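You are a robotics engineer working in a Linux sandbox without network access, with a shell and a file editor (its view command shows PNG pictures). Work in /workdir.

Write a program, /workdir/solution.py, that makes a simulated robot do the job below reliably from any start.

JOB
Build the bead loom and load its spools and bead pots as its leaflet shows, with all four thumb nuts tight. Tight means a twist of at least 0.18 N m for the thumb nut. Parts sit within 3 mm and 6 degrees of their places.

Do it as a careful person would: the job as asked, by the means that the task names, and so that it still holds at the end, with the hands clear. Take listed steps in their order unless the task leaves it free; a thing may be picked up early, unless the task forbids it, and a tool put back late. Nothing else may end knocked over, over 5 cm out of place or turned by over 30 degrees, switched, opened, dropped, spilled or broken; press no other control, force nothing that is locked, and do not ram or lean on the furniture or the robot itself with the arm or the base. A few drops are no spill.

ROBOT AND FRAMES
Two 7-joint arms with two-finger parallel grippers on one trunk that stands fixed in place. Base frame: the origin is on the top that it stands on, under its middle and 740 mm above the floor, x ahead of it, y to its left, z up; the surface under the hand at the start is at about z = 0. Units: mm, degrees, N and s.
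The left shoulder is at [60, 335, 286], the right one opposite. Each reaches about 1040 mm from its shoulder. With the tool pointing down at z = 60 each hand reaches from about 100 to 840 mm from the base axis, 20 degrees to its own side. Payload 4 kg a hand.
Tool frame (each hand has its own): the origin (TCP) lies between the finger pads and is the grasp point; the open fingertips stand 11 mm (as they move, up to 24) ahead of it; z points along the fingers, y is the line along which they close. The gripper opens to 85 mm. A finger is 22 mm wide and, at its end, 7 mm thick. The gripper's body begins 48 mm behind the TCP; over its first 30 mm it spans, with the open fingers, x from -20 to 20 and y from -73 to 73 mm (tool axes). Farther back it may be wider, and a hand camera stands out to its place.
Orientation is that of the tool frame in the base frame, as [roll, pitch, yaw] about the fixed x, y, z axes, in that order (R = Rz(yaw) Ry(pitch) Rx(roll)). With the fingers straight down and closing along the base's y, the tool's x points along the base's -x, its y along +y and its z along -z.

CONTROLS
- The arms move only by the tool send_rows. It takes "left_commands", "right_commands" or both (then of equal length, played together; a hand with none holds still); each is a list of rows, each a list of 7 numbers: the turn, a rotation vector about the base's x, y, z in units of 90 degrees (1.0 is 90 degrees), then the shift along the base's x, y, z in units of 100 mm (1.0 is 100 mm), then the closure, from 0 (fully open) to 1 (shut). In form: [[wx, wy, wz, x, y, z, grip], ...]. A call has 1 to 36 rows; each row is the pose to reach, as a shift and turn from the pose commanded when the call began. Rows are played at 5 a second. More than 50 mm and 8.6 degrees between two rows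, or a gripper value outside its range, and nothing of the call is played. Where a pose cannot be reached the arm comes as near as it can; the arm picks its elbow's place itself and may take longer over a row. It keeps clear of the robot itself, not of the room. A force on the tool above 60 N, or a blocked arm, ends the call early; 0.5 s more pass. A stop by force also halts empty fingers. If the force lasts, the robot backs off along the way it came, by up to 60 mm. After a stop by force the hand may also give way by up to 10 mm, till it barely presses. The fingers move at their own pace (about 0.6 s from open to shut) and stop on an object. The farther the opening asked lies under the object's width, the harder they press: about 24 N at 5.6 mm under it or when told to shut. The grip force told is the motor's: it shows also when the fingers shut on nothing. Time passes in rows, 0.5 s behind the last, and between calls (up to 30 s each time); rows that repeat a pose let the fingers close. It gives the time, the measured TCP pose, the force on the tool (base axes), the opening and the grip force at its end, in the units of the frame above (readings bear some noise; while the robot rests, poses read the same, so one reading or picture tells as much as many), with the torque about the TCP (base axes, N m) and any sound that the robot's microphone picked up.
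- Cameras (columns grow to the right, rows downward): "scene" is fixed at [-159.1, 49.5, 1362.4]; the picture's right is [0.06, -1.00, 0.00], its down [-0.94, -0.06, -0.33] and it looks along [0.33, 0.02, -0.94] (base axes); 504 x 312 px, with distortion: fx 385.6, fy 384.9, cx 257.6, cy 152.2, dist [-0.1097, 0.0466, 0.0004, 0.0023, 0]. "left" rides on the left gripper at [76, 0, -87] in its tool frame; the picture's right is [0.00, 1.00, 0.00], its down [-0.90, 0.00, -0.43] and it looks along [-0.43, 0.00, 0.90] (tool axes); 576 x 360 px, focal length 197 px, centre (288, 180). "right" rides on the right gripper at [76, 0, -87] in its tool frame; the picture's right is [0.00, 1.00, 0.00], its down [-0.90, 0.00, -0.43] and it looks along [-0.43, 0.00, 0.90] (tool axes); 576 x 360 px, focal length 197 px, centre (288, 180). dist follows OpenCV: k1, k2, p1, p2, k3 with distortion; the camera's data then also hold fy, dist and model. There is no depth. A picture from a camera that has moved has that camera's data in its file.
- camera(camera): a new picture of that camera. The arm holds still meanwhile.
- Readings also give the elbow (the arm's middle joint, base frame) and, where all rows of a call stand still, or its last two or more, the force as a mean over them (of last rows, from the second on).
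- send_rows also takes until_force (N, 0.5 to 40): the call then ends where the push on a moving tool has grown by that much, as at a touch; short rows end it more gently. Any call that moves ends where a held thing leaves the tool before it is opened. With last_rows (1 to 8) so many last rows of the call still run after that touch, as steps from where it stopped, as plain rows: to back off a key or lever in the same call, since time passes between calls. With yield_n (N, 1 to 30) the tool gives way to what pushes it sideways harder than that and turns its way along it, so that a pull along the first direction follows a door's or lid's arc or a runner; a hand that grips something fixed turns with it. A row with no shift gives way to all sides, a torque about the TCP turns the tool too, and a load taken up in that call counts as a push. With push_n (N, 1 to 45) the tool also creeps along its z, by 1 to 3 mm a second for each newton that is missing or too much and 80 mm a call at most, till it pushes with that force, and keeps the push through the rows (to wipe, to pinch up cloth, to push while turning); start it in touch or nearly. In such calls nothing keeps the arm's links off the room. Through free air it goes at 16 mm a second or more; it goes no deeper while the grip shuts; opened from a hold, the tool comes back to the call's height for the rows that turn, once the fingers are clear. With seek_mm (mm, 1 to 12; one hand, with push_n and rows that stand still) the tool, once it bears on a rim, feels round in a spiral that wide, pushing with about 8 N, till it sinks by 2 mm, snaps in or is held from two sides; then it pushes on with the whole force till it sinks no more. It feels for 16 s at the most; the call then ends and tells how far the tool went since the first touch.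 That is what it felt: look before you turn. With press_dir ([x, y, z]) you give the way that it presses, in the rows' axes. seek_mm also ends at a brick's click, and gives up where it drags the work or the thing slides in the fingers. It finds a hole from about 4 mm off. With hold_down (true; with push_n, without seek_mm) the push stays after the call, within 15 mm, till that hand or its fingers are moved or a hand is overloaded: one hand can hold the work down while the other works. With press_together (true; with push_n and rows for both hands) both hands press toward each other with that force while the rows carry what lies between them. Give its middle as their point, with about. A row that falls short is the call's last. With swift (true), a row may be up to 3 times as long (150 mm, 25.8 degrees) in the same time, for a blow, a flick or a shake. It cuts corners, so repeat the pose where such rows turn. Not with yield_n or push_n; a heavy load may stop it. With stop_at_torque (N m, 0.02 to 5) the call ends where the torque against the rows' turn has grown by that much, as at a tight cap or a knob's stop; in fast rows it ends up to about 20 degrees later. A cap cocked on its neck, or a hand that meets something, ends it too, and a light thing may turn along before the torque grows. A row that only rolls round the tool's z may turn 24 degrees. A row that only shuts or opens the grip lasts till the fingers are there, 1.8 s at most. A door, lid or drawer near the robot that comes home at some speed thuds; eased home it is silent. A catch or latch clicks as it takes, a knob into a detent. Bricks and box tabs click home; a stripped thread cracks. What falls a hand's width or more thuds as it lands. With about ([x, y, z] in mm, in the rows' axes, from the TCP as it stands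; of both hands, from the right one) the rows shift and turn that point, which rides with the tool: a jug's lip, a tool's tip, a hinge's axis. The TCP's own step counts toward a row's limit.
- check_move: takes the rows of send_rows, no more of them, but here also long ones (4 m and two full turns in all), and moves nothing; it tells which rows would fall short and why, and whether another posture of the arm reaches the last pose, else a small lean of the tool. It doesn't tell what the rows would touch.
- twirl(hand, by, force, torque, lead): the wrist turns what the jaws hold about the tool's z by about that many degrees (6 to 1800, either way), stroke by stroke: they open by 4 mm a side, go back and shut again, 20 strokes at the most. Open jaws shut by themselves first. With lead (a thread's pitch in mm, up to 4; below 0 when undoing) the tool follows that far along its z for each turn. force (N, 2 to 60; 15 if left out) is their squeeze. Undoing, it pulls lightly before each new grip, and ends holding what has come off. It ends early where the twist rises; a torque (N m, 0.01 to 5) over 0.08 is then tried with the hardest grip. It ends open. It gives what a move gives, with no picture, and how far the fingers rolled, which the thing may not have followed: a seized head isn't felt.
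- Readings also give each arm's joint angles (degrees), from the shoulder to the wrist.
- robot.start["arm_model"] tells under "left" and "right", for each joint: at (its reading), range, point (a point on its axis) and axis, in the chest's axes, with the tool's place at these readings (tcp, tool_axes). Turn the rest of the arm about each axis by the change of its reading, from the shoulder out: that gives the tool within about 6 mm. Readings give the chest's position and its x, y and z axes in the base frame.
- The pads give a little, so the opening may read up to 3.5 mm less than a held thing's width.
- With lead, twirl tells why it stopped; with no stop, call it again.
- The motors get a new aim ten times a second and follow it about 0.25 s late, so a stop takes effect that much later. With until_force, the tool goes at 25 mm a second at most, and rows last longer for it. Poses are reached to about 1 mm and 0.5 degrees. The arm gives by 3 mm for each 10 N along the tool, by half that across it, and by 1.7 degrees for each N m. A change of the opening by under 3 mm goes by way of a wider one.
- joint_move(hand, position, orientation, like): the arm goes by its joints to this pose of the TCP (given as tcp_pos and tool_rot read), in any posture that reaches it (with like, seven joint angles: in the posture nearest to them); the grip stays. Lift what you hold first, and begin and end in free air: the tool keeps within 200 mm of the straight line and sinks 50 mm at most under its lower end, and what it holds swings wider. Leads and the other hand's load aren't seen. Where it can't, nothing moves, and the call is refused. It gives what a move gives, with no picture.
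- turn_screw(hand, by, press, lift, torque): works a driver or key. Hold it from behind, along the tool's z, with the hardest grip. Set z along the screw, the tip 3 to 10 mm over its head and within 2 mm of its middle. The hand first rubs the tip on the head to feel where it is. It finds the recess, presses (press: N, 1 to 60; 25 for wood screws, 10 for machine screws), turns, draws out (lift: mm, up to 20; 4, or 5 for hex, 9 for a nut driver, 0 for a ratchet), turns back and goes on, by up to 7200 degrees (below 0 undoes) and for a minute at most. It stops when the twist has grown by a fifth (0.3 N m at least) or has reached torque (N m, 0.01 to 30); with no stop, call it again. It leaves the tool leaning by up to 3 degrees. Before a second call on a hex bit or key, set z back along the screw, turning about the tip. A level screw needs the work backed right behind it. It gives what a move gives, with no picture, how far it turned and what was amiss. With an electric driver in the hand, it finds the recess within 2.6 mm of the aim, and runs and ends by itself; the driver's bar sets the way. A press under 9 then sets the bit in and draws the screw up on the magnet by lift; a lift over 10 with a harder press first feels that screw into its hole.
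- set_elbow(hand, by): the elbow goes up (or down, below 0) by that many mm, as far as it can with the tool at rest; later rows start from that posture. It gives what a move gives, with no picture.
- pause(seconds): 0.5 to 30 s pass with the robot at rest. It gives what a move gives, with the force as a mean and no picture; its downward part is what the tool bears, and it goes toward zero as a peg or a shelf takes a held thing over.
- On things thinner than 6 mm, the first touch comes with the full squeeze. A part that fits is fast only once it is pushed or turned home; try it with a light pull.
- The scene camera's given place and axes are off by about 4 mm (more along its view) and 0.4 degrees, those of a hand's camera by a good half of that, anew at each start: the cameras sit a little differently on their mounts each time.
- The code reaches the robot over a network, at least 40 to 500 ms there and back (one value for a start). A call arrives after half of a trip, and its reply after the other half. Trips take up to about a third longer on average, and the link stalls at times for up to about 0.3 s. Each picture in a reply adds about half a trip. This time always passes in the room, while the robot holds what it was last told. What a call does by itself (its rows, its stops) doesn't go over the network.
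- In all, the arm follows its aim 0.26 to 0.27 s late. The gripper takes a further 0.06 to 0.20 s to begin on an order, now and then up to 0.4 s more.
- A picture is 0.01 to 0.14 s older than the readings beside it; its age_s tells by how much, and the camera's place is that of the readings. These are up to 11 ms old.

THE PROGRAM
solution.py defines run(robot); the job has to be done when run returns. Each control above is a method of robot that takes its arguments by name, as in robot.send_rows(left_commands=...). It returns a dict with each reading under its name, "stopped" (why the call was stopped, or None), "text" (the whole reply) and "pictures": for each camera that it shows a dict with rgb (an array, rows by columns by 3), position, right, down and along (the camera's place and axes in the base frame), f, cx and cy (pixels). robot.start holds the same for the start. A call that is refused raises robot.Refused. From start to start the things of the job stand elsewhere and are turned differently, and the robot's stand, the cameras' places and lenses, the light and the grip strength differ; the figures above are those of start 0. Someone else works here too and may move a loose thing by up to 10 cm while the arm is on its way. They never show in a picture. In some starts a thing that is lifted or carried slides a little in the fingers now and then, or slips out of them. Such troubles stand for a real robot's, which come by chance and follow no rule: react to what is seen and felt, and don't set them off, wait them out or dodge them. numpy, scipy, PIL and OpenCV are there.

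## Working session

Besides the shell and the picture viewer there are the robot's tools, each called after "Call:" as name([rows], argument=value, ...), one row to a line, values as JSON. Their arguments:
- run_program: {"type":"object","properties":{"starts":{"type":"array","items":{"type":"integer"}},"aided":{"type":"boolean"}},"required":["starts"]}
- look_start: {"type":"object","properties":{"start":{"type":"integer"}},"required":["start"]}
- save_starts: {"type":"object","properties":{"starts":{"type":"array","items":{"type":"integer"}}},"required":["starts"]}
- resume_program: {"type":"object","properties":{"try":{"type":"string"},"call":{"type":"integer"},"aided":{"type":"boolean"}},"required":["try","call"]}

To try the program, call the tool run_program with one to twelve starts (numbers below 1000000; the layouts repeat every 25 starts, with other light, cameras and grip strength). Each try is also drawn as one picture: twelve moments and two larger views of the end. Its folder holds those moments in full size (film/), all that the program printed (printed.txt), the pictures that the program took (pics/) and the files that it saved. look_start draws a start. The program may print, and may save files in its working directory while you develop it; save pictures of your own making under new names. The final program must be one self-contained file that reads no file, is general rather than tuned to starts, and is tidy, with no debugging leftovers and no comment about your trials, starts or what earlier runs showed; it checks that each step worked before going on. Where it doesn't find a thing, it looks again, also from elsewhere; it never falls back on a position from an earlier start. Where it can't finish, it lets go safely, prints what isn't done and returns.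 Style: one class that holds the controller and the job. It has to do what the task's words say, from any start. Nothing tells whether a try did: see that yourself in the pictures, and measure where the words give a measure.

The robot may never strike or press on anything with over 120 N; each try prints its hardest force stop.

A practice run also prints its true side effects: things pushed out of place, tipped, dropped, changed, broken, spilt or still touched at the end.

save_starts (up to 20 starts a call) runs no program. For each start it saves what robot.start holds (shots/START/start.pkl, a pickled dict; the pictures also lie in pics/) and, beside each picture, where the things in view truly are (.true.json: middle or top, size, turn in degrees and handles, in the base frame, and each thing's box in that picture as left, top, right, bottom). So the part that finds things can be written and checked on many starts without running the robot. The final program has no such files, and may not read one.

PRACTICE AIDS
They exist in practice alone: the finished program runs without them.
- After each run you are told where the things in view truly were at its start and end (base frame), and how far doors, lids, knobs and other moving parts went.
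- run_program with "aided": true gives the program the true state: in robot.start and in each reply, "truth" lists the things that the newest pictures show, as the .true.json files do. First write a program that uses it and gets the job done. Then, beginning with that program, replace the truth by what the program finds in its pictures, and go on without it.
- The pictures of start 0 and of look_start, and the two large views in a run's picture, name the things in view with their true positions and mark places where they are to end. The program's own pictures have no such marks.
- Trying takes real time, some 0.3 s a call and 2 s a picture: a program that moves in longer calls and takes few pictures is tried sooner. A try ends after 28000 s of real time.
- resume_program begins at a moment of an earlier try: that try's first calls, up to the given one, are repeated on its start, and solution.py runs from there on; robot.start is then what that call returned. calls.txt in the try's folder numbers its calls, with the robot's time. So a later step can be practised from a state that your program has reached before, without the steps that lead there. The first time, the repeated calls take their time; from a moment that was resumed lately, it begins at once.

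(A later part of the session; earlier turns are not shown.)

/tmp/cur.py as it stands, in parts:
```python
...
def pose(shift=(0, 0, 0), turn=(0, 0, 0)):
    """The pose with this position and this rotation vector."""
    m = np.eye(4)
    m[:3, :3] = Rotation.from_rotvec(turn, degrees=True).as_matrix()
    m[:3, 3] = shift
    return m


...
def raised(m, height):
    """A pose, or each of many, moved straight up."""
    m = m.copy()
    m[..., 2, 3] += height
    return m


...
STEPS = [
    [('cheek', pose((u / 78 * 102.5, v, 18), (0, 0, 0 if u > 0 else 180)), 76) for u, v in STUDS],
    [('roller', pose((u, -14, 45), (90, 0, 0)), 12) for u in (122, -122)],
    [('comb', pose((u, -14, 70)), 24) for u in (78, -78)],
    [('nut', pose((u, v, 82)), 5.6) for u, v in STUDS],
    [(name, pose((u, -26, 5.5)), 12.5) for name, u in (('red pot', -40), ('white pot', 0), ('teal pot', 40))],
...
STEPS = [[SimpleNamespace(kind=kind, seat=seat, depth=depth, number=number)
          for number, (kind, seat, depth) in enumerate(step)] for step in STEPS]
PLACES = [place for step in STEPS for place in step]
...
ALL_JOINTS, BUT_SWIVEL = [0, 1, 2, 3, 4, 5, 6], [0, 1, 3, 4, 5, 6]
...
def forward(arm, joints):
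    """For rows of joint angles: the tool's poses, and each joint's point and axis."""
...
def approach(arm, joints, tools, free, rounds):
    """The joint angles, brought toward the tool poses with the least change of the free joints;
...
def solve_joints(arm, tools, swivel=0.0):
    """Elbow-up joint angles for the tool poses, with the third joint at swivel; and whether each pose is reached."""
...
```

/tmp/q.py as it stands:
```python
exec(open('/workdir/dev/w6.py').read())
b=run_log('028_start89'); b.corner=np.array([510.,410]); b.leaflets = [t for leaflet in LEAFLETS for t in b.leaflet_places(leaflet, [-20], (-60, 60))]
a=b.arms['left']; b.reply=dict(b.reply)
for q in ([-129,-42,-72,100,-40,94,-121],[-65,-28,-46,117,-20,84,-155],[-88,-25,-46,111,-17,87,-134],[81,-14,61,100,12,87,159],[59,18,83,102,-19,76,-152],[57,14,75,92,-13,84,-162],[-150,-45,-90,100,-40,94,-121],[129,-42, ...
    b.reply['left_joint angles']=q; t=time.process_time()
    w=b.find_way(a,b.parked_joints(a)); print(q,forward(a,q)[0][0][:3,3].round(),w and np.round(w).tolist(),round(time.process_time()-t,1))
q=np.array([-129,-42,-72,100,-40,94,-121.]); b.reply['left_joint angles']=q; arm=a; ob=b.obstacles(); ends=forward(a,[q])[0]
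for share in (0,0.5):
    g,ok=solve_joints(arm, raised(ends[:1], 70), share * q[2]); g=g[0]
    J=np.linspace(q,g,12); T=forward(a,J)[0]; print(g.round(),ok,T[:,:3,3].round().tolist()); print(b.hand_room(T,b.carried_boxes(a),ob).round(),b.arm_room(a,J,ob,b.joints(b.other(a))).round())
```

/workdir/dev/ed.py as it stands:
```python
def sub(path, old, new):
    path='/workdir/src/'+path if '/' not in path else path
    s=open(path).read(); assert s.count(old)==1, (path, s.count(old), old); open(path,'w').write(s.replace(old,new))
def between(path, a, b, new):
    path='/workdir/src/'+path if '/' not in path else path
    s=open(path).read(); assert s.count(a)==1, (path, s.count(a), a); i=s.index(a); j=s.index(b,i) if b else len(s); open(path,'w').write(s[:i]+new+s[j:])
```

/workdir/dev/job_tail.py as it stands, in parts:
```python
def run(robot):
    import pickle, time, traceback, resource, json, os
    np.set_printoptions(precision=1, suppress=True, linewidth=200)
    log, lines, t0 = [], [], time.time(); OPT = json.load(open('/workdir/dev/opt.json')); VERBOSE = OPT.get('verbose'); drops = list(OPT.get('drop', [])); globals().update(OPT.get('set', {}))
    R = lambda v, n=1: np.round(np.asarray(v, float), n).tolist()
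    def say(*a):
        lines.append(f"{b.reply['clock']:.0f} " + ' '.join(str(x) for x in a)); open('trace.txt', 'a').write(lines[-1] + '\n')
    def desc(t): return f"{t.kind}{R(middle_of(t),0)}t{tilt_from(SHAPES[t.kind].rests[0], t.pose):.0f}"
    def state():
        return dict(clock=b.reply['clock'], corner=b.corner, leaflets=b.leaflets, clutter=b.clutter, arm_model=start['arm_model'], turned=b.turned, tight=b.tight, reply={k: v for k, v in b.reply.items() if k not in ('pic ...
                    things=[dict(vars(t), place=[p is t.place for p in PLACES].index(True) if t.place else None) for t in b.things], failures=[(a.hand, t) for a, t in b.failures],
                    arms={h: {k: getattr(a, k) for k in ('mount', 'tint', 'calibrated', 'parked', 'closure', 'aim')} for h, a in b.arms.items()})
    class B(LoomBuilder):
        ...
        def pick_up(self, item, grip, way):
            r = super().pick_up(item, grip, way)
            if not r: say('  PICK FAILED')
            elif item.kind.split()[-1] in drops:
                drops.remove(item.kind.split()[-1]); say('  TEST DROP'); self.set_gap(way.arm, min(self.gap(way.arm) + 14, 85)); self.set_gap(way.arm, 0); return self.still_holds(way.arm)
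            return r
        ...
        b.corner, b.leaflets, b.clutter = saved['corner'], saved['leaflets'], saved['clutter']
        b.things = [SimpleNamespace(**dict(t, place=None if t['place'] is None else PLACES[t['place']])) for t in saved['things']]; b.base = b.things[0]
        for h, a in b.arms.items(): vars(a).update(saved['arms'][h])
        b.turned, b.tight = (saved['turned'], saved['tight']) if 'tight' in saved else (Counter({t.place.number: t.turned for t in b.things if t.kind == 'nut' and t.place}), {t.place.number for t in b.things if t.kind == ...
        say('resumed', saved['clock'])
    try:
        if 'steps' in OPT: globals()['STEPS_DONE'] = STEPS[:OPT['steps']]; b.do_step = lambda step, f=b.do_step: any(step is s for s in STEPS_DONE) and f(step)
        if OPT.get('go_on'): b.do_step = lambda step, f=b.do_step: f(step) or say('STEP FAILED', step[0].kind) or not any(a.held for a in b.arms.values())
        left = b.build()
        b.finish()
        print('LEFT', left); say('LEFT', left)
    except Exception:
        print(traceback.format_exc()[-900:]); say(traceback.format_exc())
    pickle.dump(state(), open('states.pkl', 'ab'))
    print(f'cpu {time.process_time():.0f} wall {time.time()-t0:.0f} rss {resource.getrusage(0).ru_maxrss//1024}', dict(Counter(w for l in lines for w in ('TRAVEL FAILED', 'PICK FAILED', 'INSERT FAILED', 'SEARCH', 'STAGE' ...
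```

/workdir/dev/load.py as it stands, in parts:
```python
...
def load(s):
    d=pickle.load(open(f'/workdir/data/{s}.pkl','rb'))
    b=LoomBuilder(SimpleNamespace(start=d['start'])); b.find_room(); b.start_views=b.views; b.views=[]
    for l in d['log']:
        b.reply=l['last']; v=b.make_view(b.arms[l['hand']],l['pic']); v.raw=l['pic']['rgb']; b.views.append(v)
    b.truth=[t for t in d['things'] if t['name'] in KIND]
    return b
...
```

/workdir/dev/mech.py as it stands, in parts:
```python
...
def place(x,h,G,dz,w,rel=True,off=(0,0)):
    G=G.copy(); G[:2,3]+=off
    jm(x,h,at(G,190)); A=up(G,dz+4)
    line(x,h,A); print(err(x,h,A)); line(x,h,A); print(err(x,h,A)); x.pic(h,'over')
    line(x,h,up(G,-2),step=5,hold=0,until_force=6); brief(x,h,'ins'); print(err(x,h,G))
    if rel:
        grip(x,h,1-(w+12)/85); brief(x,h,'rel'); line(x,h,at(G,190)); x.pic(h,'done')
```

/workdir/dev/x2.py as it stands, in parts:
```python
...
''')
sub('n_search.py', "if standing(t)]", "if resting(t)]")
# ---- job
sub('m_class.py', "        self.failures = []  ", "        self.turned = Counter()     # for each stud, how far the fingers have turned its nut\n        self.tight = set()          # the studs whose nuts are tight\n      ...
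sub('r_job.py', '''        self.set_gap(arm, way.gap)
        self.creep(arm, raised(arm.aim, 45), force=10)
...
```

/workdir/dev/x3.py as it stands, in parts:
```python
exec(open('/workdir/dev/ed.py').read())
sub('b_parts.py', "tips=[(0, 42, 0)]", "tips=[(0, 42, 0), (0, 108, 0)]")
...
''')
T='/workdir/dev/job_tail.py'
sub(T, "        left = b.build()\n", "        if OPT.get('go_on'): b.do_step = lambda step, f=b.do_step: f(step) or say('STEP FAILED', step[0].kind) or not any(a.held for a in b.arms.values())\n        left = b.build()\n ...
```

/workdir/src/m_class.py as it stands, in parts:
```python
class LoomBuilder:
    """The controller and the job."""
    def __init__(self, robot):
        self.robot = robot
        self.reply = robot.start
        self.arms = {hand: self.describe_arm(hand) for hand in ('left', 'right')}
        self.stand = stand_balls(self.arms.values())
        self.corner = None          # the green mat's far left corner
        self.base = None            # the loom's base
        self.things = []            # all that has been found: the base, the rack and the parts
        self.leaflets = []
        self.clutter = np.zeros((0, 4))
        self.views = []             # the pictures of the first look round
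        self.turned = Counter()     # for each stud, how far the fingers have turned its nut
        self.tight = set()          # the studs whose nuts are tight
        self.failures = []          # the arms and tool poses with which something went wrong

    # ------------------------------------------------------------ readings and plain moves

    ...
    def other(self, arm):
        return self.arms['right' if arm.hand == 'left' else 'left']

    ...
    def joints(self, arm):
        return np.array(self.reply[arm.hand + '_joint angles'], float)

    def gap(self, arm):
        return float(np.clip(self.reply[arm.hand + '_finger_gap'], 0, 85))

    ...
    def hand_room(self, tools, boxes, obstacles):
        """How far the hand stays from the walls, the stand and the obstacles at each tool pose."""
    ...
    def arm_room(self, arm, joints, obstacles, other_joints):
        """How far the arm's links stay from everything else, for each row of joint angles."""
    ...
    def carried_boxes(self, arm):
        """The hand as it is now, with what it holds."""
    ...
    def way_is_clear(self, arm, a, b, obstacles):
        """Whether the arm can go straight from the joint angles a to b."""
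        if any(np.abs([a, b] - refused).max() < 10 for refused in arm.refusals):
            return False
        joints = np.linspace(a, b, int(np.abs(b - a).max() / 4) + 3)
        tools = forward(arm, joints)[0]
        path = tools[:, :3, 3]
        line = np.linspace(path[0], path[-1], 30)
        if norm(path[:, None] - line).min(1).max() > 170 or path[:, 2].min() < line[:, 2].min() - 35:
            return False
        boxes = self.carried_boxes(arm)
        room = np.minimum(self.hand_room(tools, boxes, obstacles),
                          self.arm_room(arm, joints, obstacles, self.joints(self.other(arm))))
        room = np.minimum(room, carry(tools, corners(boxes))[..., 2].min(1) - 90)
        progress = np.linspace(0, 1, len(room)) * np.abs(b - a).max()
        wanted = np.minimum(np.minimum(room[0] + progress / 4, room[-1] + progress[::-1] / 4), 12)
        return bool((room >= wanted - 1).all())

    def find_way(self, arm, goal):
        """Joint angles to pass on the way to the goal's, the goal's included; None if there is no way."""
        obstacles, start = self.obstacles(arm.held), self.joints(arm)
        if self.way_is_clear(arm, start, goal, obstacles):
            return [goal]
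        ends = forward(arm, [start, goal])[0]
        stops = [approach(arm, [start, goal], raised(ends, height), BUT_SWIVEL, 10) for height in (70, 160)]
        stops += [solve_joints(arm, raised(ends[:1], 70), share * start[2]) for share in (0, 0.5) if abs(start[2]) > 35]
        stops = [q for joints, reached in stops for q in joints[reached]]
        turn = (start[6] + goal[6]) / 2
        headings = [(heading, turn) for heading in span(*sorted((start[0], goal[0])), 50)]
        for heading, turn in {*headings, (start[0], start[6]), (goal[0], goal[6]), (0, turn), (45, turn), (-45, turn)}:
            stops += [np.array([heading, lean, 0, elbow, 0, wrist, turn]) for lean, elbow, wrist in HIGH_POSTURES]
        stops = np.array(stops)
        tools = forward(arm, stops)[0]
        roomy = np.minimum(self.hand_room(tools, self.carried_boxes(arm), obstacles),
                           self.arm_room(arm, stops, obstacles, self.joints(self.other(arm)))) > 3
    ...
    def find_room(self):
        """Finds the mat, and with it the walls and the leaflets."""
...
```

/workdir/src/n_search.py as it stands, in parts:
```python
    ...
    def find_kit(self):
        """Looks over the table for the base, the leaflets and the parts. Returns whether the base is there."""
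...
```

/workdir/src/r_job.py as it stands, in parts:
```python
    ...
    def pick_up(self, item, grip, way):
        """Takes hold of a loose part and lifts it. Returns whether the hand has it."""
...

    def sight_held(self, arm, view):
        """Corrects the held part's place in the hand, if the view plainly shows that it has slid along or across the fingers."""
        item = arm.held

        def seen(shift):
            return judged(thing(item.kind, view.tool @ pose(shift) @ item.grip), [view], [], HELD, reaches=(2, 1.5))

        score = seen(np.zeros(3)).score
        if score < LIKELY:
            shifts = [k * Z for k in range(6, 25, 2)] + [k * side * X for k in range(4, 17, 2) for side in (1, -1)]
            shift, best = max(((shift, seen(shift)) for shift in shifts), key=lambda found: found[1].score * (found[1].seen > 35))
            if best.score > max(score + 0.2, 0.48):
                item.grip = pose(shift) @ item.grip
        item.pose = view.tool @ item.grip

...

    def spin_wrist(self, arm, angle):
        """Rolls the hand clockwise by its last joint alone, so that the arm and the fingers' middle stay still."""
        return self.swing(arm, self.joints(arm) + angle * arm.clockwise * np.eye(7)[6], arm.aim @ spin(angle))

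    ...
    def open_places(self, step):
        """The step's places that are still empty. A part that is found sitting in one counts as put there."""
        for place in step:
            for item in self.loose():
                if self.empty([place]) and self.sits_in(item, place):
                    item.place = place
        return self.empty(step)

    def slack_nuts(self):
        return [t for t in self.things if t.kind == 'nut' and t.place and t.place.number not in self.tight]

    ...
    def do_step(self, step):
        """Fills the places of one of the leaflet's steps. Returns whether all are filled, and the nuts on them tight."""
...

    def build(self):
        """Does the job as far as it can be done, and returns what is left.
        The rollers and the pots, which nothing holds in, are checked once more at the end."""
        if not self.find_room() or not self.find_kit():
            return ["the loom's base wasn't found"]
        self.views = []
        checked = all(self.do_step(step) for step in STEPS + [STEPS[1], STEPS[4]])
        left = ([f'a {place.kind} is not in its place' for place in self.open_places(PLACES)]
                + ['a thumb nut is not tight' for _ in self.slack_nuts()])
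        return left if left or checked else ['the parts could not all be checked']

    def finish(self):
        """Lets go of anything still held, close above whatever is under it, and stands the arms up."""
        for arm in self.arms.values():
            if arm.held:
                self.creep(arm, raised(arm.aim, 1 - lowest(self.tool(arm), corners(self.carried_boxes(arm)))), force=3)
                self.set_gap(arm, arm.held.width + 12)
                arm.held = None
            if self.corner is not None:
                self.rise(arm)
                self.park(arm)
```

```bash
cd /workdir; cat > /tmp/e.py <<'E'
exec(open('/workdir/dev/ed.py').read())
sub('m_class.py','''        stops = [approach(arm, [start, goal], raised(ends, height), BUT_SWIVEL, 10) for height in (70, 160)]
        stops += [solve_joints(arm, raised(ends[:1], 70), share * start[2]) for share in (0, 0.5) if abs(start[2]) > 35]
''','''        stops = [approach(arm, [start, goal], raised(ends, height), BUT_SWIVEL, 10) for height in (70, 160)]
        stops += [approach(arm, start, pose((0, -90, 70)) @ ends[:1], ALL_JOINTS, 10)]
''')
E
python3 /tmp/e.py; python3 /tmp/q.py | head -8 | cut -c1-250
```

```text
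[-129, -42, -72, 100, -40, 94, -121] [401. 368. 304.] None 0.0
[-65, -28, -46, 117, -20, 84, -155] [253. 274. 309.] [[0.0, -25.0, 0.0, 60.0, 0.0, 60.0, -150.0]] 0.0
[-88, -25, -46, 111, -17, 87, -134] [268. 372. 338.] [[0.0, -20.0, 0.0, 120.0, 0.0, 80.0, -134.0], [0.0, -25.0, 0.0, 60.0, 0.0, 60.0, -134.0]] 0.1
[81, -14, 61, 100, 12, 87, 159] [343. 305. 371.] [[40.0, 15.0, 0.0, 95.0, 0.0, 70.0, 154.0], [0.0, -25.0, 0.0, 60.0, 0.0, 60.0, 150.0]] 0.1
[59, 18, 83, 102, -19, 76, -152] [415. 356. 299.] [[0.0, 15.0, 0.0, 95.0, 0.0, 70.0, -151.0], [0.0, -25.0, 0.0, 60.0, 0.0, 60.0, -150.0]] 0.1
[57, 14, 75, 92, -13, 84, -162] [427. 344. 351.] [[0.0, 15.0, 0.0, 95.0, 0.0, 70.0, -156.0], [0.0, -25.0, 0.0, 60.0, 0.0, 60.0, -150.0]] 0.1
[-150, -45, -90, 100, -40, 94, -121] [391. 411. 233.] [[0.0, -25.0, 0.0, 60.0, 0.0, 60.0, -121.0]] 0.0
[129, -42, 72, 100, 40, 94, 121] [401. 268. 321.] [[45.0, 15.0, 0.0, 95.0, 0.0, 70.0, 121.0], [0.0, -25.0, 0.0, 60.0, 0.0, 60.0, 121.0]] 0.1
```

```bash
cd /workdir; cat >> /tmp/q.py <<'E'
g,ok=approach(arm, q, pose((0, -90, 70)) @ ends[:1], ALL_JOINTS, 10); print(g.round(),ok,arm.range.tolist()); g=g[0]
for a0,a1 in ((q,g),(g,np.array([-45,-5,0,95,0,55,-121.])),(g,np.array([-45,15,0,95,0,70,-121.])),(g,np.array([0,-25,0,60,0,60,-121.]))):
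    J=np.linspace(a0,a1,12); T=forward(a,J)[0]; print(b.way_is_clear(a,a0,a1,ob),T[::3,:3,3].round().tolist(),b.hand_room(T,b.carried_boxes(a),ob).round(),b.arm_room(a,J,ob,b.joints(b.other(a))).round())
E
python3 /tmp/q.py | tail -5
```

```text
[[-117.  -42.  -65.   89.  -40.  107. -135.]] [ True] [[-175.0, 175.0], [-126.0, 126.0], [-175.0, 175.0], [2.0, 145.0], [-175.0, 175.0], [-117.0, 117.0], [-175.0, 175.0]]
True [[401.0, 368.0, 304.0], [405.0, 345.0, 324.0], [406.0, 320.0, 343.0], [404.0, 295.0, 362.0]] [ 1.  9. 15. 15. 15. 15. 15. 15. 15. 15. 15. 15.] [33. 40. 48. 56. 64. 72. 80. 89. 95. 95. 89. 84.]
True [[401.0, 278.0, 374.0], [376.0, 359.0, 455.0], [358.0, 469.0, 495.0], [364.0, 585.0, 481.0]] [  15.   15.   15.   14.  -19.  -55.  -93. -131. -168. -204. -237. -266.] [  84.   53.   30.   21.   25.    7.  -29.  -64. -100. -133. -164. -191.]
True [[401.0, 278.0, 374.0], [359.0, 360.0, 451.0], [338.0, 472.0, 442.0], [343.0, 570.0, 355.0]] [  15.   15.   15.    9.  -27.  -66. -105. -142. -176. -205. -229. -248.] [  84.   54.   41.   47.    9.  -33.  -75. -115. -150. -179. -201. -214.]
False [[401.0, 278.0, 374.0], [397.0, 260.0, 509.0], [376.0, 260.0, 668.0], [361.0, 296.0, 816.0]] [15. 15. 15. 15. 15. 15. 15. 15. 15. 15. 15. 15.] [ 84.  32. -12. -33. -20.  17.  60.  77.  73.  68.  63.  37.]
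```

```bash
cd /workdir; cat > /tmp/e.py <<'E'
exec(open('/workdir/dev/ed.py').read())
sub('m_class.py','''        stops += [approach(arm, start, pose((0, -90, 70)) @ ends[:1], ALL_JOINTS, 10)]
        stops = [q for joints, reached in stops for q in joints[reached]]
''','''        off_wall = pose((0, -90, 70)) @ ends[:1]
        stops = [q for joints, reached in stops + [approach(arm, start, off_wall, ALL_JOINTS, 10)] for q in joints[reached]]
        stops += [np.r_[solve_joints(arm, off_wall)[0][0, :6], start[6]]] * (abs(start[2]) > 35)
''')
sub('m_class.py','''        stops += [np.r_[solve_joints(arm, off_wall)[0][0, :6], start[6]]] * (abs(start[2]) > 35)
''','''        if abs(start[2]) > 35:
            stops.append(np.r_[solve_joints(arm, off_wall)[0][0, :6], start[6]])
''')
E
python3 /tmp/e.py; python3 /tmp/q.py | head -8 | cut -c1-250
```

```text
[-129, -42, -72, 100, -40, 94, -121] [401. 368. 304.] None 0.0
[-65, -28, -46, 117, -20, 84, -155] [253. 274. 309.] [[0.0, -25.0, 0.0, 60.0, 0.0, 60.0, -150.0]] 0.0
[-88, -25, -46, 111, -17, 87, -134] [268. 372. 338.] [[13.0, -13.0, 0.0, 99.0, 0.0, 95.0, -134.0], [0.0, -25.0, 0.0, 60.0, 0.0, 60.0, -134.0]] 0.1
[81, -14, 61, 100, 12, 87, 159] [343. 305. 371.] [[22.0, -1.0, 0.0, 83.0, -0.0, 98.0, 159.0], [0.0, -25.0, 0.0, 60.0, 0.0, 60.0, 150.0]] 0.1
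[59, 18, 83, 102, -19, 76, -152] [415. 356. 299.] [[10.0, 6.0, 0.0, 89.0, -0.0, 85.0, -152.0], [0.0, -25.0, 0.0, 60.0, 0.0, 60.0, -150.0]] 0.1
[57, 14, 75, 92, -13, 84, -162] [427. 344. 351.] [[12.0, 8.0, 0.0, 76.0, 1.0, 95.0, -162.0], [0.0, -25.0, 0.0, 60.0, 0.0, 60.0, -150.0]] 0.1
[-150, -45, -90, 100, -40, 94, -121] [391. 411. 233.] [[0.0, -25.0, 0.0, 60.0, 0.0, 60.0, -121.0]] 0.0
[129, -42, 72, 100, 40, 94, 121] [401. 268. 321.] [[45.0, 15.0, 0.0, 95.0, 0.0, 70.0, 121.0], [0.0, -25.0, 0.0, 60.0, 0.0, 60.0, 121.0]] 0.1
```

```bash
cd /workdir; cat > /tmp/e.py <<'E'
exec(open('/workdir/dev/ed.py').read())
sub('m_class.py','''            stops.append(np.r_[solve_joints(arm, off_wall)[0][0, :6], start[6]])
''','''            stops += [np.r_[solve_joints(arm, off_wall, swivel)[0][0, :6], start[6]] for swivel in (0, start[2] / 2)]
''')
E
python3 /tmp/e.py; python3 /tmp/q.py | head -1 | cut -c1-350
```

```text
[-129, -42, -72, 100, -40, 94, -121] [401. 368. 304.] [[-24.0, 6.0, -36.0, 89.0, 4.0, 86.0, -121.0], [0.0, -25.0, 0.0, 60.0, 0.0, 60.0, -121.0]] 0.1
```

```bash
cd /workdir; cat > /tmp/e.py <<'E'
exec(open('/workdir/dev/ed.py').read())
between('r_job.py','''    def build(self):''','''    def finish(self):''','''    def build(self):
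        """Does the job as far as it can be done. The rollers and the pots, which nothing holds in, are checked once more at the end."""
        if self.find_room() and self.find_kit():
            self.views = []
            self.checked = all(self.do_step(step) for step in STEPS + [STEPS[1], STEPS[4]])

    def undone(self):
        """What is left of the job, in words."""
        if self.base is None:
            return ["the loom's base wasn't found, so nothing is built"]
        left = ([f'a {place.kind} is not in its place' for place in self.open_places(PLACES)]
                + ['a thumb nut is not tight' for _ in self.slack_nuts()])
        return left if left or self.checked else ['the parts could not all be checked']

''')
sub('m_class.py','''        self.failures = []          # the arms and tool poses with which something went wrong
''','''        self.failures = []          # the arms and tool poses with which something went wrong
        self.checked = False        # whether every step has been seen to be done
''')
sub('n_search.py','''        else:
            return False
        corner = find_mat''','''        else:
            self.base, self.things = None, []
            return False
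        corner = find_mat''')
sub('/workdir/dev/job_tail.py','''        left = b.build()
        b.finish()
''','''        b.build()
        b.finish(); left = b.undone()
''')
sub('/workdir/dev/job_tail.py','''OPT = json.load(open('/workdir/dev/opt.json'));''','''OPT = {};''')
sub('/workdir/dev/job_tail.py','''        def spin_wrist(self, arm, angle):''','''        def sight_held(self, arm, view):
            g = arm.held.grip; super().sight_held(arm, view)
            if g is not arm.held.grip: say('  SLID', R((arm.held.grip - g)[:3, 3]))
        def set_gap(self, arm, gap):
            super().set_gap(arm, gap)
            if gap == 0 and traceback.extract_stack()[-2].name == 'pick_up': self.last_shut = (self.gap(arm), self.reply['stopped'], self.reply[arm.hand + '_wrist_force'], self.reply['text'][-160:])
        def spin_wrist(self, arm, angle):''')
sub('/workdir/dev/job_tail.py','''            r = super().pick_up(item, grip, way)
            if not r: say('  PICK FAILED')''','''            self.last_shut = None; r = super().pick_up(item, grip, way)
            if not r: say('  PICK FAILED', self.last_shut and self.last_shut[:3])''')
E
python3 /tmp/e.py; cat > dev/final_tail.py <<'E'


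def run(robot):
    builder = LoomBuilder(robot)
    try:
        builder.build()
    except Exception as error:
        print(f'The job was broken off: {error!r}')
    builder.finish()
    left = builder.undone()
    print('Not done: ' + '; '.join(left) + '.' if left else 'The loom is built and loaded, with its four thumb nuts tight.')
E
bash dev/build.sh dev/job_tail.py; (OMP_NUM_THREADS=1 timeout 280 python3 dev/t18.py 17 7 14 & OMP_NUM_THREADS=1 timeout 280 python3 dev/t18.py 13 16 22; wait) 2>&1 | cut -c1-500
```

```text
2293 /workdir/solution.py
17 49s cheek 0>0 l c13=g1+3+1 t18/15 8s | nut 57>57 r c41=g1+18+1 t18/18 5s
13 61s teal pot 0>0 l c10=g0+2+1 t15/15 2s
16 39s 
7 64s pin 78>0 r c28=g2+8+10 t18/60 2s
14 44s AHEAD[270. 234.   8.] 4s | nut 174>180 r c63=g1+7+1 t6/0 4s | nut 180>90 l c57=g2+12+3 t60/30 7s | nut 90>seat l c13=g0+4+9 t30/60 0s
22 74s AHEAD[227. 411.   8.] 6s | nut 180>180 l c61=g2+3+1 t15/15 6s | roller 0>seat l c13=g6+6+1 t21/15 11s | nut 180>90 r c55=g2+9+2 t60/30 7s | nut 90>seat r c13=g1+7+5 t45/45 1s
```

Call:
run_program(starts=[200,201,202,203,204,207,209,213,214,217], aided=true)

```text
start 200: the program ran to its end; ended at 2387 s after 790 calls; force stops 0; side effects: none; picture: runs/029_start200/film.png
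truly, at the start (base frame, mm): loom base middle [359.0, 105.0, 47.0], turned -90.0 degrees; loom cheek middle [268.0, 359.0, 26.0], turned 88.0 degrees; loom cheek middle [201.0, 318.0, 26.0], turned 4.0 degrees; loom cheek middle [93.0, 85.0, 26.0], turned 160.0 degrees; loom cheek middle [205.0, -121.0, 26.0], turned -86.0 degrees; warp roller middle [376.0, 284.0, 12.0], turned -87.0 degrees; comb bar middle [357.0, 365.0, 10.0], turned 62.0 degrees; spool pin middle [84.0, 180.0, 31.0], turned -177.0 degrees; warp roller middle [330.0, -88.0, 12.0], turned -83.0 degrees; comb bar middle [310.0, -175.0, 10.0], turned -112.0 degrees; spool pin middle [161.0, -89.0, 31.0], turned 130.0 degrees; blue thread spool middle [495.0, -117.0, 18.0], turned -113.0 degrees; yellow thread spool middle [448.0, 330.0, 18.0], turned 166.0 degrees; red bead pot middle [442.0, -228.0, 16.0], turned -131.0 degrees; white bead pot middle [466.0, 233.0, 16.0], turned -120.0 degrees; teal bead pot middle [464.0, 94.0, 16.0], turned 86.0 degrees
truly, at the end (base frame, mm): loom base middle [358.0, 105.0, 47.0], turned -91.0 degrees; loom cheek middle [385.0, 206.0, 44.0], turned 89.0 degrees; loom cheek middle [304.0, 3.0, 44.0], turned -91.0 degrees; loom cheek middle [306.0, 208.0, 44.0], turned 89.0 degrees; loom cheek middle [384.0, 2.0, 44.0], turned -90.0 degrees; warp roller middle [347.0, 226.0, 44.0], turned -91.0 degrees; comb bar middle [346.0, 183.0, 79.0], turned -91.0 degrees; spool pin middle [409.0, 76.0, 36.0], turned 120.0 degrees; warp roller middle [345.0, -18.0, 44.0], turned -91.0 degrees; comb bar middle [344.0, 26.0, 79.0], turned -90.0 degrees; spool pin middle [409.0, 133.0, 36.0], turned 54.0 degrees; blue thread spool middle [409.0, 132.0, 46.0], turned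 -99.0 degrees; yellow thread spool middle [408.0, 76.0, 46.0], turned 120.0 degrees; red bead pot middle [334.0, 145.0, 21.0], turned -165.0 degrees; white bead pot middle [332.0, 105.0, 21.0], turned -175.0 degrees; teal bead pot middle [332.0, 65.0, 21.0], turned 85.0 degrees
LEFT []
cpu 144 wall 3414 rss 429 {'TRAVEL FAILED': 2, 'SEEK': 1, 'SEARCH': 1, 'PICK FAILED': 1}

start 201: the program ran to its end; ended at 3440 s after 1110 calls; force stops 0; side effects: none; picture: runs/029_start201/film.png
truly, at the start (base frame, mm): loom base middle [359.0, 205.0, 47.0], turned -90.0 degrees; loom cheek middle [211.0, 472.0, 26.0], turned 0.0 degrees; loom cheek middle [73.0, 149.0, 26.0], turned -2.0 degrees; loom cheek middle [186.0, -46.0, 26.0], turned -76.0 degrees; loom cheek middle [263.0, -13.0, 26.0], turned 27.0 degrees; warp roller middle [332.0, 385.0, 12.0], turned -84.0 degrees; comb bar middle [360.0, 468.0, 10.0], turned 39.0 degrees; spool pin middle [264.0, 307.0, 31.0], turned 76.0 degrees; warp roller middle [451.0, -69.0, 12.0], turned -33.0 degrees; comb bar middle [109.0, 23.0, 10.0], turned -25.0 degrees; spool pin middle [473.0, 121.0, 31.0], turned 56.0 degrees; blue thread spool middle [468.0, 24.0, 18.0], turned 75.0 degrees; yellow thread spool middle [466.0, 165.0, 18.0], turned -171.0 degrees; red bead pot middle [356.0, -53.0, 16.0], turned -178.0 degrees; white bead pot middle [472.0, 462.0, 16.0], turned -42.0 degrees; teal bead pot middle [484.0, 223.0, 16.0], turned 9.0 degrees
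truly, at the end (base frame, mm): loom base middle [357.0, 204.0, 47.0], turned -90.0 degrees; loom cheek middle [383.0, 306.0, 44.0], turned 91.0 degrees; loom cheek middle [303.0, 306.0, 44.0], turned 91.0 degrees; loom cheek middle [305.0, 101.0, 44.0], turned -90.0 degrees; loom cheek middle [385.0, 101.0, 44.0], turned -90.0 degrees; warp roller middle [344.0, 82.0, 44.0], turned -90.0 degrees; comb bar middle [345.0, 126.0, 79.0], turned -90.0 degrees; warp roller middle [344.0, 325.0, 44.0], turned 90.0 degrees; comb bar middle [343.0, 281.0, 79.0], turned -89.0 degrees; spool pin middle [407.0, 232.0, 36.0], turned 95.0 degrees; blue thread spool middle [406.0, 232.0, 46.0], turned 62.0 degrees; yellow thread spool middle [408.0, 175.0, 46.0], turned 160.0 degrees; red bead pot middle [331.0, 243.0, 21.0], turned -13.0 degrees; white bead pot middle [332.0, 204.0, 21.0], turned -118.0 degrees; teal bead pot middle [332.0, 164.0, 21.0], turned 24.0 degrees; thumb nut middle [304.0, 126.0, 90.0], turned -76.0 degrees
LEFT []
cpu 322 wall 4196 rss 431 {'DROPPED': 2, 'SEARCH': 8, 'PICK FAILED': 6, 'STAGE': 7, 'TRAVEL FAILED': 7, 'SEEK': 1}

start 202: the program ran to its end; ended at 2995 s after 875 calls; force stops 0; side effects: none; picture: runs/029_start202/film.png
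truly, at the start (base frame, mm): loom base middle [359.0, 505.0, 47.0], turned -90.0 degrees; loom cheek middle [223.0, 706.0, 26.0], turned 83.0 degrees; loom cheek middle [119.0, 763.0, 26.0], turned -175.0 degrees; loom cheek middle [275.0, 205.0, 26.0], turned 166.0 degrees; loom cheek middle [119.0, 572.0, 26.0], turned 143.0 degrees; warp roller middle [356.0, 691.0, 12.0], turned -90.0 degrees; comb bar middle [347.0, 785.0, 10.0], turned 81.0 degrees; spool pin middle [192.0, 786.0, 31.0], turned -50.0 degrees; warp roller middle [234.0, 285.0, 12.0], turned -100.0 degrees; comb bar middle [418.0, 278.0, 10.0], turned -22.0 degrees; spool pin middle [261.0, 458.0, 31.0], turned -108.0 degrees; blue thread spool middle [407.0, 162.0, 18.0], turned 115.0 degrees; yellow thread spool middle [475.0, 640.0, 18.0], turned 116.0 degrees; red bead pot middle [473.0, 505.0, 16.0], turned -130.0 degrees; white bead pot middle [481.0, 243.0, 16.0], turned -56.0 degrees; teal bead pot middle [582.0, 761.0, 16.0], turned 79.0 degrees
truly, at the end (base frame, mm): loom base middle [359.0, 505.0, 47.0], turned -90.0 degrees; loom cheek middle [305.0, 607.0, 44.0], turned 90.0 degrees; loom cheek middle [385.0, 402.0, 44.0], turned -90.0 degrees; loom cheek middle [305.0, 403.0, 44.0], turned -90.0 degrees; loom cheek middle [385.0, 607.0, 44.0], turned 90.0 degrees; warp roller middle [345.0, 383.0, 44.0], turned -91.0 degrees; comb bar middle [346.0, 582.0, 79.0], turned 90.0 degrees; spool pin middle [409.0, 532.0, 36.0], turned -71.0 degrees; warp roller middle [345.0, 627.0, 44.0], turned -91.0 degrees; comb bar middle [345.0, 427.0, 79.0], turned 90.0 degrees; spool pin middle [408.0, 476.0, 36.0], turned -109.0 degrees; blue thread spool middle [408.0, 532.0, 46.0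], turned -175.0 degrees; yellow thread spool middle [409.0, 476.0, 46.0], turned 116.0 degrees; red bead pot middle [333.0, 546.0, 21.0], turned -115.0 degrees; white bead pot middle [332.0, 505.0, 21.0], turned 19.0 degrees; teal bead pot middle [332.0, 465.0, 21.0], turned 109.0 degrees
LEFT []
cpu 127 wall 3943 rss 395 {'STAGE': 1, 'SEARCH': 1, 'SEEK': 1}

start 203: the program ran to its end; ended at 2861 s after 892 calls; force stops 0; side effects: none; picture: runs/029_start203/film.png
truly, at the start (base frame, mm): loom base middle [359.0, 155.0, 47.0], turned -90.0 degrees; loom cheek middle [100.0, 162.0, 26.0], turned -92.0 degrees; loom cheek middle [437.0, 444.0, 26.0], turned -157.0 degrees; loom cheek middle [156.0, 91.0, 26.0], turned -134.0 degrees; loom cheek middle [64.0, 75.0, 26.0], turned 177.0 degrees; warp roller middle [358.0, 391.0, 12.0], turned 9.0 degrees; comb bar middle [264.0, 103.0, 10.0], turned -178.0 degrees; spool pin middle [148.0, 340.0, 31.0], turned -136.0 degrees; warp roller middle [224.0, -99.0, 12.0], turned -97.0 degrees; comb bar middle [433.0, -77.0, 10.0], turned -25.0 degrees; spool pin middle [168.0, -29.0, 31.0], turned -74.0 degrees; blue thread spool middle [359.0, -100.0, 18.0], turned -48.0 degrees; yellow thread spool middle [463.0, 290.0, 18.0], turned -102.0 degrees; red bead pot middle [256.0, -36.0, 16.0], turned 117.0 degrees; white bead pot middle [451.0, 389.0, 16.0], turned 177.0 degrees; teal bead pot middle [462.0, 225.0, 16.0], turned -60.0 degrees
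truly, at the end (base frame, mm): loom base middle [357.0, 155.0, 47.0], turned -91.0 degrees; loom cheek middle [301.0, 53.0, 44.0], turned -91.0 degrees; loom cheek middle [384.0, 258.0, 44.0], turned 89.0 degrees; loom cheek middle [382.0, 52.0, 44.0], turned -91.0 degrees; loom cheek middle [305.0, 258.0, 44.0], turned 89.0 degrees; warp roller middle [345.0, 277.0, 44.0], turned 90.0 degrees; comb bar middle [344.0, 233.0, 79.0], turned -91.0 degrees; spool pin middle [407.0, 127.0, 36.0], turned -124.0 degrees; warp roller middle [341.0, 34.0, 44.0], turned -91.0 degrees; comb bar middle [342.0, 77.0, 79.0], turned -91.0 degrees; spool pin middle [407.0, 183.0, 36.0], turned 1.0 degrees; blue thread spool middle [407.0, 183.0, 46.0], turned 25.0 degrees; yellow thread spool middle [407.0, 128.0, 46.0], turned -148.0 degrees; red bead pot middle [331.0, 196.0, 21.0], turned 161.0 degrees; white bead pot middle [330.0, 156.0, 21.0], turned 102.0 degrees; teal bead pot middle [330.0, 116.0, 21.0], turned -1.0 degrees
LEFT []
cpu 147 wall 3761 rss 403 {'TRAVEL FAILED': 1, 'STAGE': 2, 'SEARCH': 3, 'SEEK': 1, 'PICK FAILED': 1}

start 204: the program ran to its end; ended at 2333 s after 823 calls; force stops 0; side effects: none; picture: runs/029_start204/film.png
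truly, at the start (base frame, mm): loom base middle [364.0, 107.0, 47.0], turned -91.0 degrees; loom cheek middle [83.0, 233.0, 26.0], turned -85.0 degrees; loom cheek middle [284.0, 379.0, 26.0], turned -94.0 degrees; loom cheek middle [296.0, -161.0, 26.0], turned 48.0 degrees; loom cheek middle [122.0, 95.0, 26.0], turned 55.0 degrees; warp roller middle [331.0, 298.0, 12.0], turned -103.0 degrees; comb bar middle [414.0, 385.0, 10.0], turned -84.0 degrees; spool pin middle [142.0, 230.0, 31.0], turned -168.0 degrees; warp roller middle [372.0, -72.0, 12.0], turned -88.0 degrees; comb bar middle [427.0, -231.0, 10.0], turned 158.0 degrees; spool pin middle [464.0, -89.0, 31.0], turned 101.0 degrees; blue thread spool middle [362.0, -165.0, 18.0], turned 167.0 degrees; yellow thread spool middle [207.0, 324.0, 18.0], turned 53.0 degrees; red bead pot middle [471.0, 35.0, 16.0], turned -75.0 degrees; white bead pot middle [472.0, 213.0, 16.0], turned -95.0 degrees; teal bead pot middle [469.0, 148.0, 16.0], turned -94.0 degrees
truly, at the end (base frame, mm): loom base middle [364.0, 109.0, 47.0], turned -91.0 degrees; loom cheek middle [392.0, 211.0, 44.0], turned 89.0 degrees; loom cheek middle [308.0, 8.0, 44.0], turned -91.0 degrees; loom cheek middle [388.0, 6.0, 44.0], turned -91.0 degrees; loom cheek middle [312.0, 213.0, 44.0], turned 90.0 degrees; warp roller middle [348.0, -13.0, 44.0], turned -91.0 degrees; comb bar middle [351.0, 187.0, 79.0], turned -91.0 degrees; warp roller middle [351.0, 231.0, 44.0], turned 89.0 degrees; comb bar middle [349.0, 31.0, 79.0], turned 89.0 degrees; spool pin middle [415.0, 136.0, 36.0], turned 144.0 degrees; blue thread spool middle [415.0, 137.0, 46.0], turned 151.0 degrees; yellow thread spool middle [414.0, 80.0,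 46.0], turned 52.0 degrees; red bead pot middle [339.0, 150.0, 21.0], turned -46.0 degrees; white bead pot middle [338.0, 110.0, 21.0], turned -111.0 degrees; teal bead pot middle [337.0, 70.0, 21.0], turned -95.0 degrees; thumb nut middle [392.0, 186.0, 90.0], turned 145.0 degrees
LEFT []
cpu 135 wall 3223 rss 408 {'SEARCH': 2, 'STAGE': 1}

start 207: the program ran to its end; ended at 3365 s after 990 calls; force stops 0; side effects: none; picture: runs/029_start207/film.png
truly, at the start (base frame, mm): loom base middle [311.0, 360.0, 47.0], turned -90.0 degrees; loom cheek middle [-13.0, 573.0, 26.0], turned 96.0 degrees; loom cheek middle [208.0, 592.0, 26.0], turned -108.0 degrees; loom cheek middle [140.0, 50.0, 26.0], turned 149.0 degrees; warp roller middle [380.0, 551.0, 12.0], turned -81.0 degrees; comb bar middle [273.0, 610.0, 10.0], turned -3.0 degrees; spool pin middle [-11.0, 388.0, 31.0], turned -156.0 degrees; warp roller middle [65.0, 169.0, 12.0], turned -109.0 degrees; comb bar middle [423.0, 153.0, 10.0], turned 14.0 degrees; spool pin middle [214.0, 223.0, 13.0], turned 97.0 degrees; blue thread spool middle [344.0, 85.0, 18.0], turned 17.0 degrees; yellow thread spool middle [418.0, 480.0, 18.0], turned -157.0 degrees; red bead pot middle [387.0, 25.0, 16.0], turned 109.0 degrees; white bead pot middle [168.0, 163.0, 16.0], turned 84.0 degrees; teal bead pot middle [433.0, 415.0, 16.0], turned -100.0 degrees; thumb nut middle [120.0, 237.0, 8.0], turned 144.0 degrees
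truly, at the end (base frame, mm): loom base middle [308.0, 360.0, 47.0], turned -91.0 degrees; loom cheek middle [335.0, 462.0, 44.0], turned 90.0 degrees; loom cheek middle [252.0, 259.0, 44.0], turned -91.0 degrees; loom cheek middle [255.0, 463.0, 44.0], turned 89.0 degrees; loom cheek middle [333.0, 258.0, 44.0], turned -91.0 degrees; warp roller middle [294.0, 240.0, 44.0], turned -91.0 degrees; comb bar middle [293.0, 282.0, 79.0], turned 89.0 degrees; spool pin middle [-11.0, 388.0, 31.0], turned -156.0 degrees; warp roller middle [296.0, 482.0, 44.0], turned -90.0 degrees; comb bar middle [295.0, 438.0, 79.0], turned 89.0 degrees; spool pin middle [359.0, 388.0, 36.0], turned 123.0 degrees; blue thread spool middle [344.0, 85.0, 18.0], turned 17.0 degrees; yellow thread spool middle [418.0, 480.0, 18.0], turned -157.0 degrees; red bead pot middle [283.0, 401.0, 21.0], turned -88.0 degrees; white bead pot middle [283.0, 361.0, 21.0], turned 127.0 degrees; thumb nut middle [256.0, 439.0, 90.0], turned 53.0 degrees
LEFT ['a pin is not in its place', 'a blue spool is not in its place', 'a yellow spool is not in its place']
cpu 252 wall 4496 rss 450 {'SEARCH': 6, 'PICK FAILED': 1, 'STAGE': 3, 'TRAVEL FAILED': 2}

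start 209: the program ran to its end; ended at 2495 s after 847 calls; force stops 0; side effects: none; picture: runs/029_start209/film.png
truly, at the start (base frame, mm): loom base middle [359.0, 405.0, 47.0], turned -90.0 degrees; loom cheek middle [28.0, 551.0, 26.0], turned 109.0 degrees; loom cheek middle [413.0, 602.0, 26.0], turned 168.0 degrees; loom cheek middle [483.0, 205.0, 26.0], turned -70.0 degrees; loom cheek middle [275.0, 134.0, 26.0], turned 58.0 degrees; warp roller middle [207.0, 633.0, 12.0], turned -3.0 degrees; comb bar middle [367.0, 652.0, 10.0], turned -85.0 degrees; spool pin middle [283.0, 223.0, 31.0], turned 81.0 degrees; warp roller middle [528.0, 91.0, 12.0], turned -65.0 degrees; comb bar middle [386.0, 199.0, 10.0], turned -116.0 degrees; blue thread spool middle [467.0, 337.0, 18.0], turned -72.0 degrees; yellow thread spool middle [477.0, 514.0, 18.0], turned 34.0 degrees; red bead pot middle [473.0, 442.0, 16.0], turned 5.0 degrees; white bead pot middle [338.0, 706.0, 16.0], turned 48.0 degrees; teal bead pot middle [266.0, 665.0, 16.0], turned 12.0 degrees; thumb nut middle [313.0, 607.0, 8.0], turned 167.0 degrees
truly, at the end (base frame, mm): loom base middle [356.0, 406.0, 47.0], turned -90.0 degrees; loom cheek middle [303.0, 508.0, 44.0], turned 90.0 degrees; loom cheek middle [302.0, 303.0, 44.0], turned -91.0 degrees; loom cheek middle [383.0, 508.0, 44.0], turned 89.0 degrees; loom cheek middle [381.0, 303.0, 44.0], turned -90.0 degrees; warp roller middle [341.0, 284.0, 44.0], turned -90.0 degrees; comb bar middle [342.0, 485.0, 79.0], turned -90.0 degrees; spool pin middle [406.0, 434.0, 36.0], turned 140.0 degrees; warp roller middle [342.0, 528.0, 44.0], turned 89.0 degrees; comb bar middle [343.0, 329.0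, 79.0], turned -90.0 degrees; spool pin middle [406.0, 378.0, 36.0], turned 85.0 degrees; blue thread spool middle [407.0, 434.0, 46.0], turned -27.0 degrees; yellow thread spool middle [406.0, 378.0, 46.0], turned 33.0 degrees; red bead pot middle [331.0, 446.0, 21.0], turned 20.0 degrees; white bead pot middle [330.0, 406.0, 21.0], turned 48.0 degrees; teal bead pot middle [331.0, 365.0, 21.0], turned -63.0 degrees
LEFT []
cpu 173 wall 3449 rss 371 {'TRAVEL FAILED': 1, 'DROPPED': 1, 'SEARCH': 2, 'PICK FAILED': 1}

start 213: the program ran to its end; ended at 3054 s after 1064 calls; force stops 0; side effects: none; picture: runs/029_start213/film.png
truly, at the start (base frame, mm): loom base middle [359.0, 406.0, 47.0], turned -90.0 degrees; loom cheek middle [121.0, 679.0, 26.0], turned -170.0 degrees; loom cheek middle [230.0, 620.0, 26.0], turned 29.0 degrees; loom cheek middle [248.0, 213.0, 26.0], turned -37.0 degrees; loom cheek middle [150.0, 143.0, 26.0], turned 95.0 degrees; warp roller middle [376.0, 586.0, 12.0], turned -92.0 degrees; comb bar middle [444.0, 674.0, 10.0], turned -120.0 degrees; spool pin middle [325.0, 230.0, 31.0], turned -94.0 degrees; warp roller middle [433.0, 132.0, 12.0], turned -1.0 degrees; comb bar middle [308.0, 88.0, 10.0], turned 93.0 degrees; spool pin middle [171.0, 414.0, 31.0], turned 93.0 degrees; blue thread spool middle [471.0, 267.0, 18.0], turned -29.0 degrees; yellow thread spool middle [240.0, 688.0, 18.0], turned -50.0 degrees; red bead pot middle [463.0, 409.0, 16.0], turned -79.0 degrees; white bead pot middle [484.0, 548.0, 16.0], turned -170.0 degrees; teal bead pot middle [328.0, 709.0, 16.0], turned -83.0 degrees
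truly, at the end (base frame, mm): loom base middle [354.0, 405.0, 47.0], turned -90.0 degrees; loom cheek middle [300.0, 507.0, 44.0], turned 90.0 degrees; loom cheek middle [380.0, 301.0, 44.0], turned -90.0 degrees; loom cheek middle [299.0, 302.0, 44.0], turned -90.0 degrees; loom cheek middle [380.0, 506.0, 44.0], turned 90.0 degrees; warp roller middle [342.0, 526.0, 44.0], turned -91.0 degrees; comb bar middle [340.0, 327.0, 79.0], turned -90.0 degrees; spool pin middle [404.0, 376.0, 36.0], turned -84.0 degrees; warp roller middle [341.0, 283.0, 44.0], turned 90.0 degrees; comb bar middle [341.0, 483.0, 79.0], turned 90.0 degrees; spool pin middle [404.0, 432.0, 36.0], turned 48.0 degrees; blue thread spool middle [405.0, 432.0, 46.0], turned -17.0 degrees; yellow thread spool middle [404.0, 377.0, 46.0], turned -141.0 degrees; red bead pot middle [329.0, 445.0, 21.0], turned -65.0 degrees; white bead pot middle [329.0, 405.0, 21.0], turned 145.0 degrees; teal bead pot middle [328.0, 365.0, 21.0], turned 98.0 degrees
LEFT []
cpu 234 wall 4048 rss 415 {'SEEK': 1, 'SEARCH': 5, 'TRAVEL FAILED': 1, 'DROPPED': 1, 'STAGE': 2}

start 214: the program ran to its end; ended at 2381 s after 855 calls; force stops 0; side effects: none; picture: runs/029_start214/film.png
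truly, at the start (base frame, mm): loom base middle [348.0, 108.0, 47.0], turned -92.0 degrees; loom cheek middle [202.0, 308.0, 26.0], turned -73.0 degrees; loom cheek middle [261.0, 360.0, 26.0], turned 84.0 degrees; loom cheek middle [258.0, -157.0, 26.0], turned -162.0 degrees; loom cheek middle [85.0, -63.0, 26.0], turned -130.0 degrees; warp roller middle [371.0, 295.0, 12.0], turned -88.0 degrees; comb bar middle [349.0, 376.0, 10.0], turned -66.0 degrees; warp roller middle [387.0, -87.0, 12.0], turned 77.0 degrees; comb bar middle [476.0, -195.0, 10.0], turned 11.0 degrees; blue thread spool middle [270.0, -95.0, 18.0], turned -92.0 degrees; yellow thread spool middle [446.0, 371.0, 18.0], turned 125.0 degrees; red bead pot middle [423.0, -159.0, 16.0], turned -96.0 degrees; white bead pot middle [459.0, 100.0, 16.0], turned 125.0 degrees; teal bead pot middle [119.0, 153.0, 16.0], turned -29.0 degrees; thumb nut middle [270.0, 234.0, 8.0], turned 97.0 degrees; thumb nut middle [475.0, 190.0, 8.0], turned -144.0 degrees
truly, at the end (base frame, mm): loom base middle [348.0, 107.0, 47.0], turned -93.0 degrees; loom cheek middle [369.0, 3.0, 44.0], turned -93.0 degrees; loom cheek middle [299.0, 211.0, 44.0], turned 87.0 degrees; loom cheek middle [289.0, 7.0, 44.0], turned -93.0 degrees; loom cheek middle [378.0, 208.0, 44.0], turned 87.0 degrees; warp roller middle [339.0, 229.0, 44.0], turned -92.0 degrees; comb bar middle [338.0, 185.0, 79.0], turned -93.0 degrees; warp roller middle [328.0, -14.0, 44.0], turned 87.0 degrees; comb bar middle [330.0, 30.0, 79.0], turned 87.0 degrees; blue thread spool middle [399.0, 132.0, 46.0], turned -81.0 degrees; yellow thread spool middle [397.0, 76.0, 46.0], turned 122.0 degrees; red bead pot middle [324.0, 149.0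, 21.0], turned -83.0 degrees; white bead pot middle [322.0, 107.0, 21.0], turned 121.0 degrees; teal bead pot middle [320.0, 69.0, 21.0], turned -122.0 degrees; thumb nut middle [378.0, 183.0, 90.0], turned 67.0 degrees; thumb nut middle [370.0, 28.0, 90.0], turned 153.0 degrees
LEFT []
cpu 143 wall 3224 rss 399 {'SEARCH': 4, 'PICK FAILED': 2, 'STAGE': 1}

start 217: the program ran to its end; ended at 2027 s after 593 calls; force stops 0; side effects: none; picture: runs/029_start217/film.png
truly, at the start (base frame, mm): loom base middle [316.0, 223.0, 47.0], turned -89.0 degrees; loom cheek middle [112.0, 455.0, 26.0], turned 5.0 degrees; loom cheek middle [192.0, 455.0, 26.0], turned -131.0 degrees; loom cheek middle [422.0, -65.0, 26.0], turned 45.0 degrees; loom cheek middle [107.0, -52.0, 26.0], turned -93.0 degrees; warp roller middle [355.0, 415.0, 12.0], turned -88.0 degrees; comb bar middle [316.0, 458.0, 10.0], turned -91.0 degrees; spool pin middle [207.0, 167.0, 31.0], turned 80.0 degrees; warp roller middle [377.0, 13.0, 12.0], turned -91.0 degrees; comb bar middle [305.0, -80.0, 10.0], turned -171.0 degrees; blue thread spool middle [217.0, -11.0, 18.0], turned -48.0 degrees; yellow thread spool middle [257.0, 501.0, 18.0], turned -171.0 degrees; red bead pot middle [426.0, 194.0, 16.0], turned -39.0 degrees; white bead pot middle [433.0, 273.0, 16.0], turned -90.0 degrees; teal bead pot middle [429.0, 327.0, 16.0], turned -154.0 degrees; thumb nut middle [404.0, 488.0, 8.0], turned -27.0 degrees
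truly, at the end (base frame, mm): loom base middle [315.0, 222.0, 47.0], turned -89.0 degrees; loom cheek middle [263.0, 119.0, 44.0], turned -89.0 degrees; loom cheek middle [260.0, 324.0, 44.0], turned 91.0 degrees; loom cheek middle [344.0, 120.0, 44.0], turned -89.0 degrees; loom cheek middle [340.0, 325.0, 44.0], turned 92.0 degrees; warp roller middle [300.0, 344.0, 44.0], turned -89.0 degrees; comb bar middle [301.0, 300.0, 79.0], turned -89.0 degrees; spool pin middle [207.0, 167.0, 31.0], turned 80.0 degrees; warp roller middle [305.0, 101.0, 44.0], turned -89.0 degrees; comb bar middle [303.0, 145.0, 79.0], turned -89.0 degrees; spool pin middle [32.0, 124.0, 31.0], turned 119.0 degrees; blue thread spool middle [217.0, -11.0, 18.0], turned -48.0 degrees; yellow thread spool middle [257.0, 501.0, 18.0], turned -171.0 degrees; red bead pot middle [426.0, 194.0, 16.0], turned -39.0 degrees; white bead pot middle [433.0, 273.0, 16.0], turned -90.0 degrees; teal bead pot middle [429.0, 327.0, 16.0], turned -154.0 degrees
LEFT ['a nut is not in its place', 'a red pot is not in its place', 'a white pot is not in its place', 'a teal pot is not in its place', 'a pin is not in its place', 'a pin is not in its place', 'a blue spool is not in its place', 'a yellow spool is not in its place']
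cpu 172 wall 2797 rss 444 {'STAGE': 2, 'SEARCH': 4, 'PICK FAILED': 1}
```

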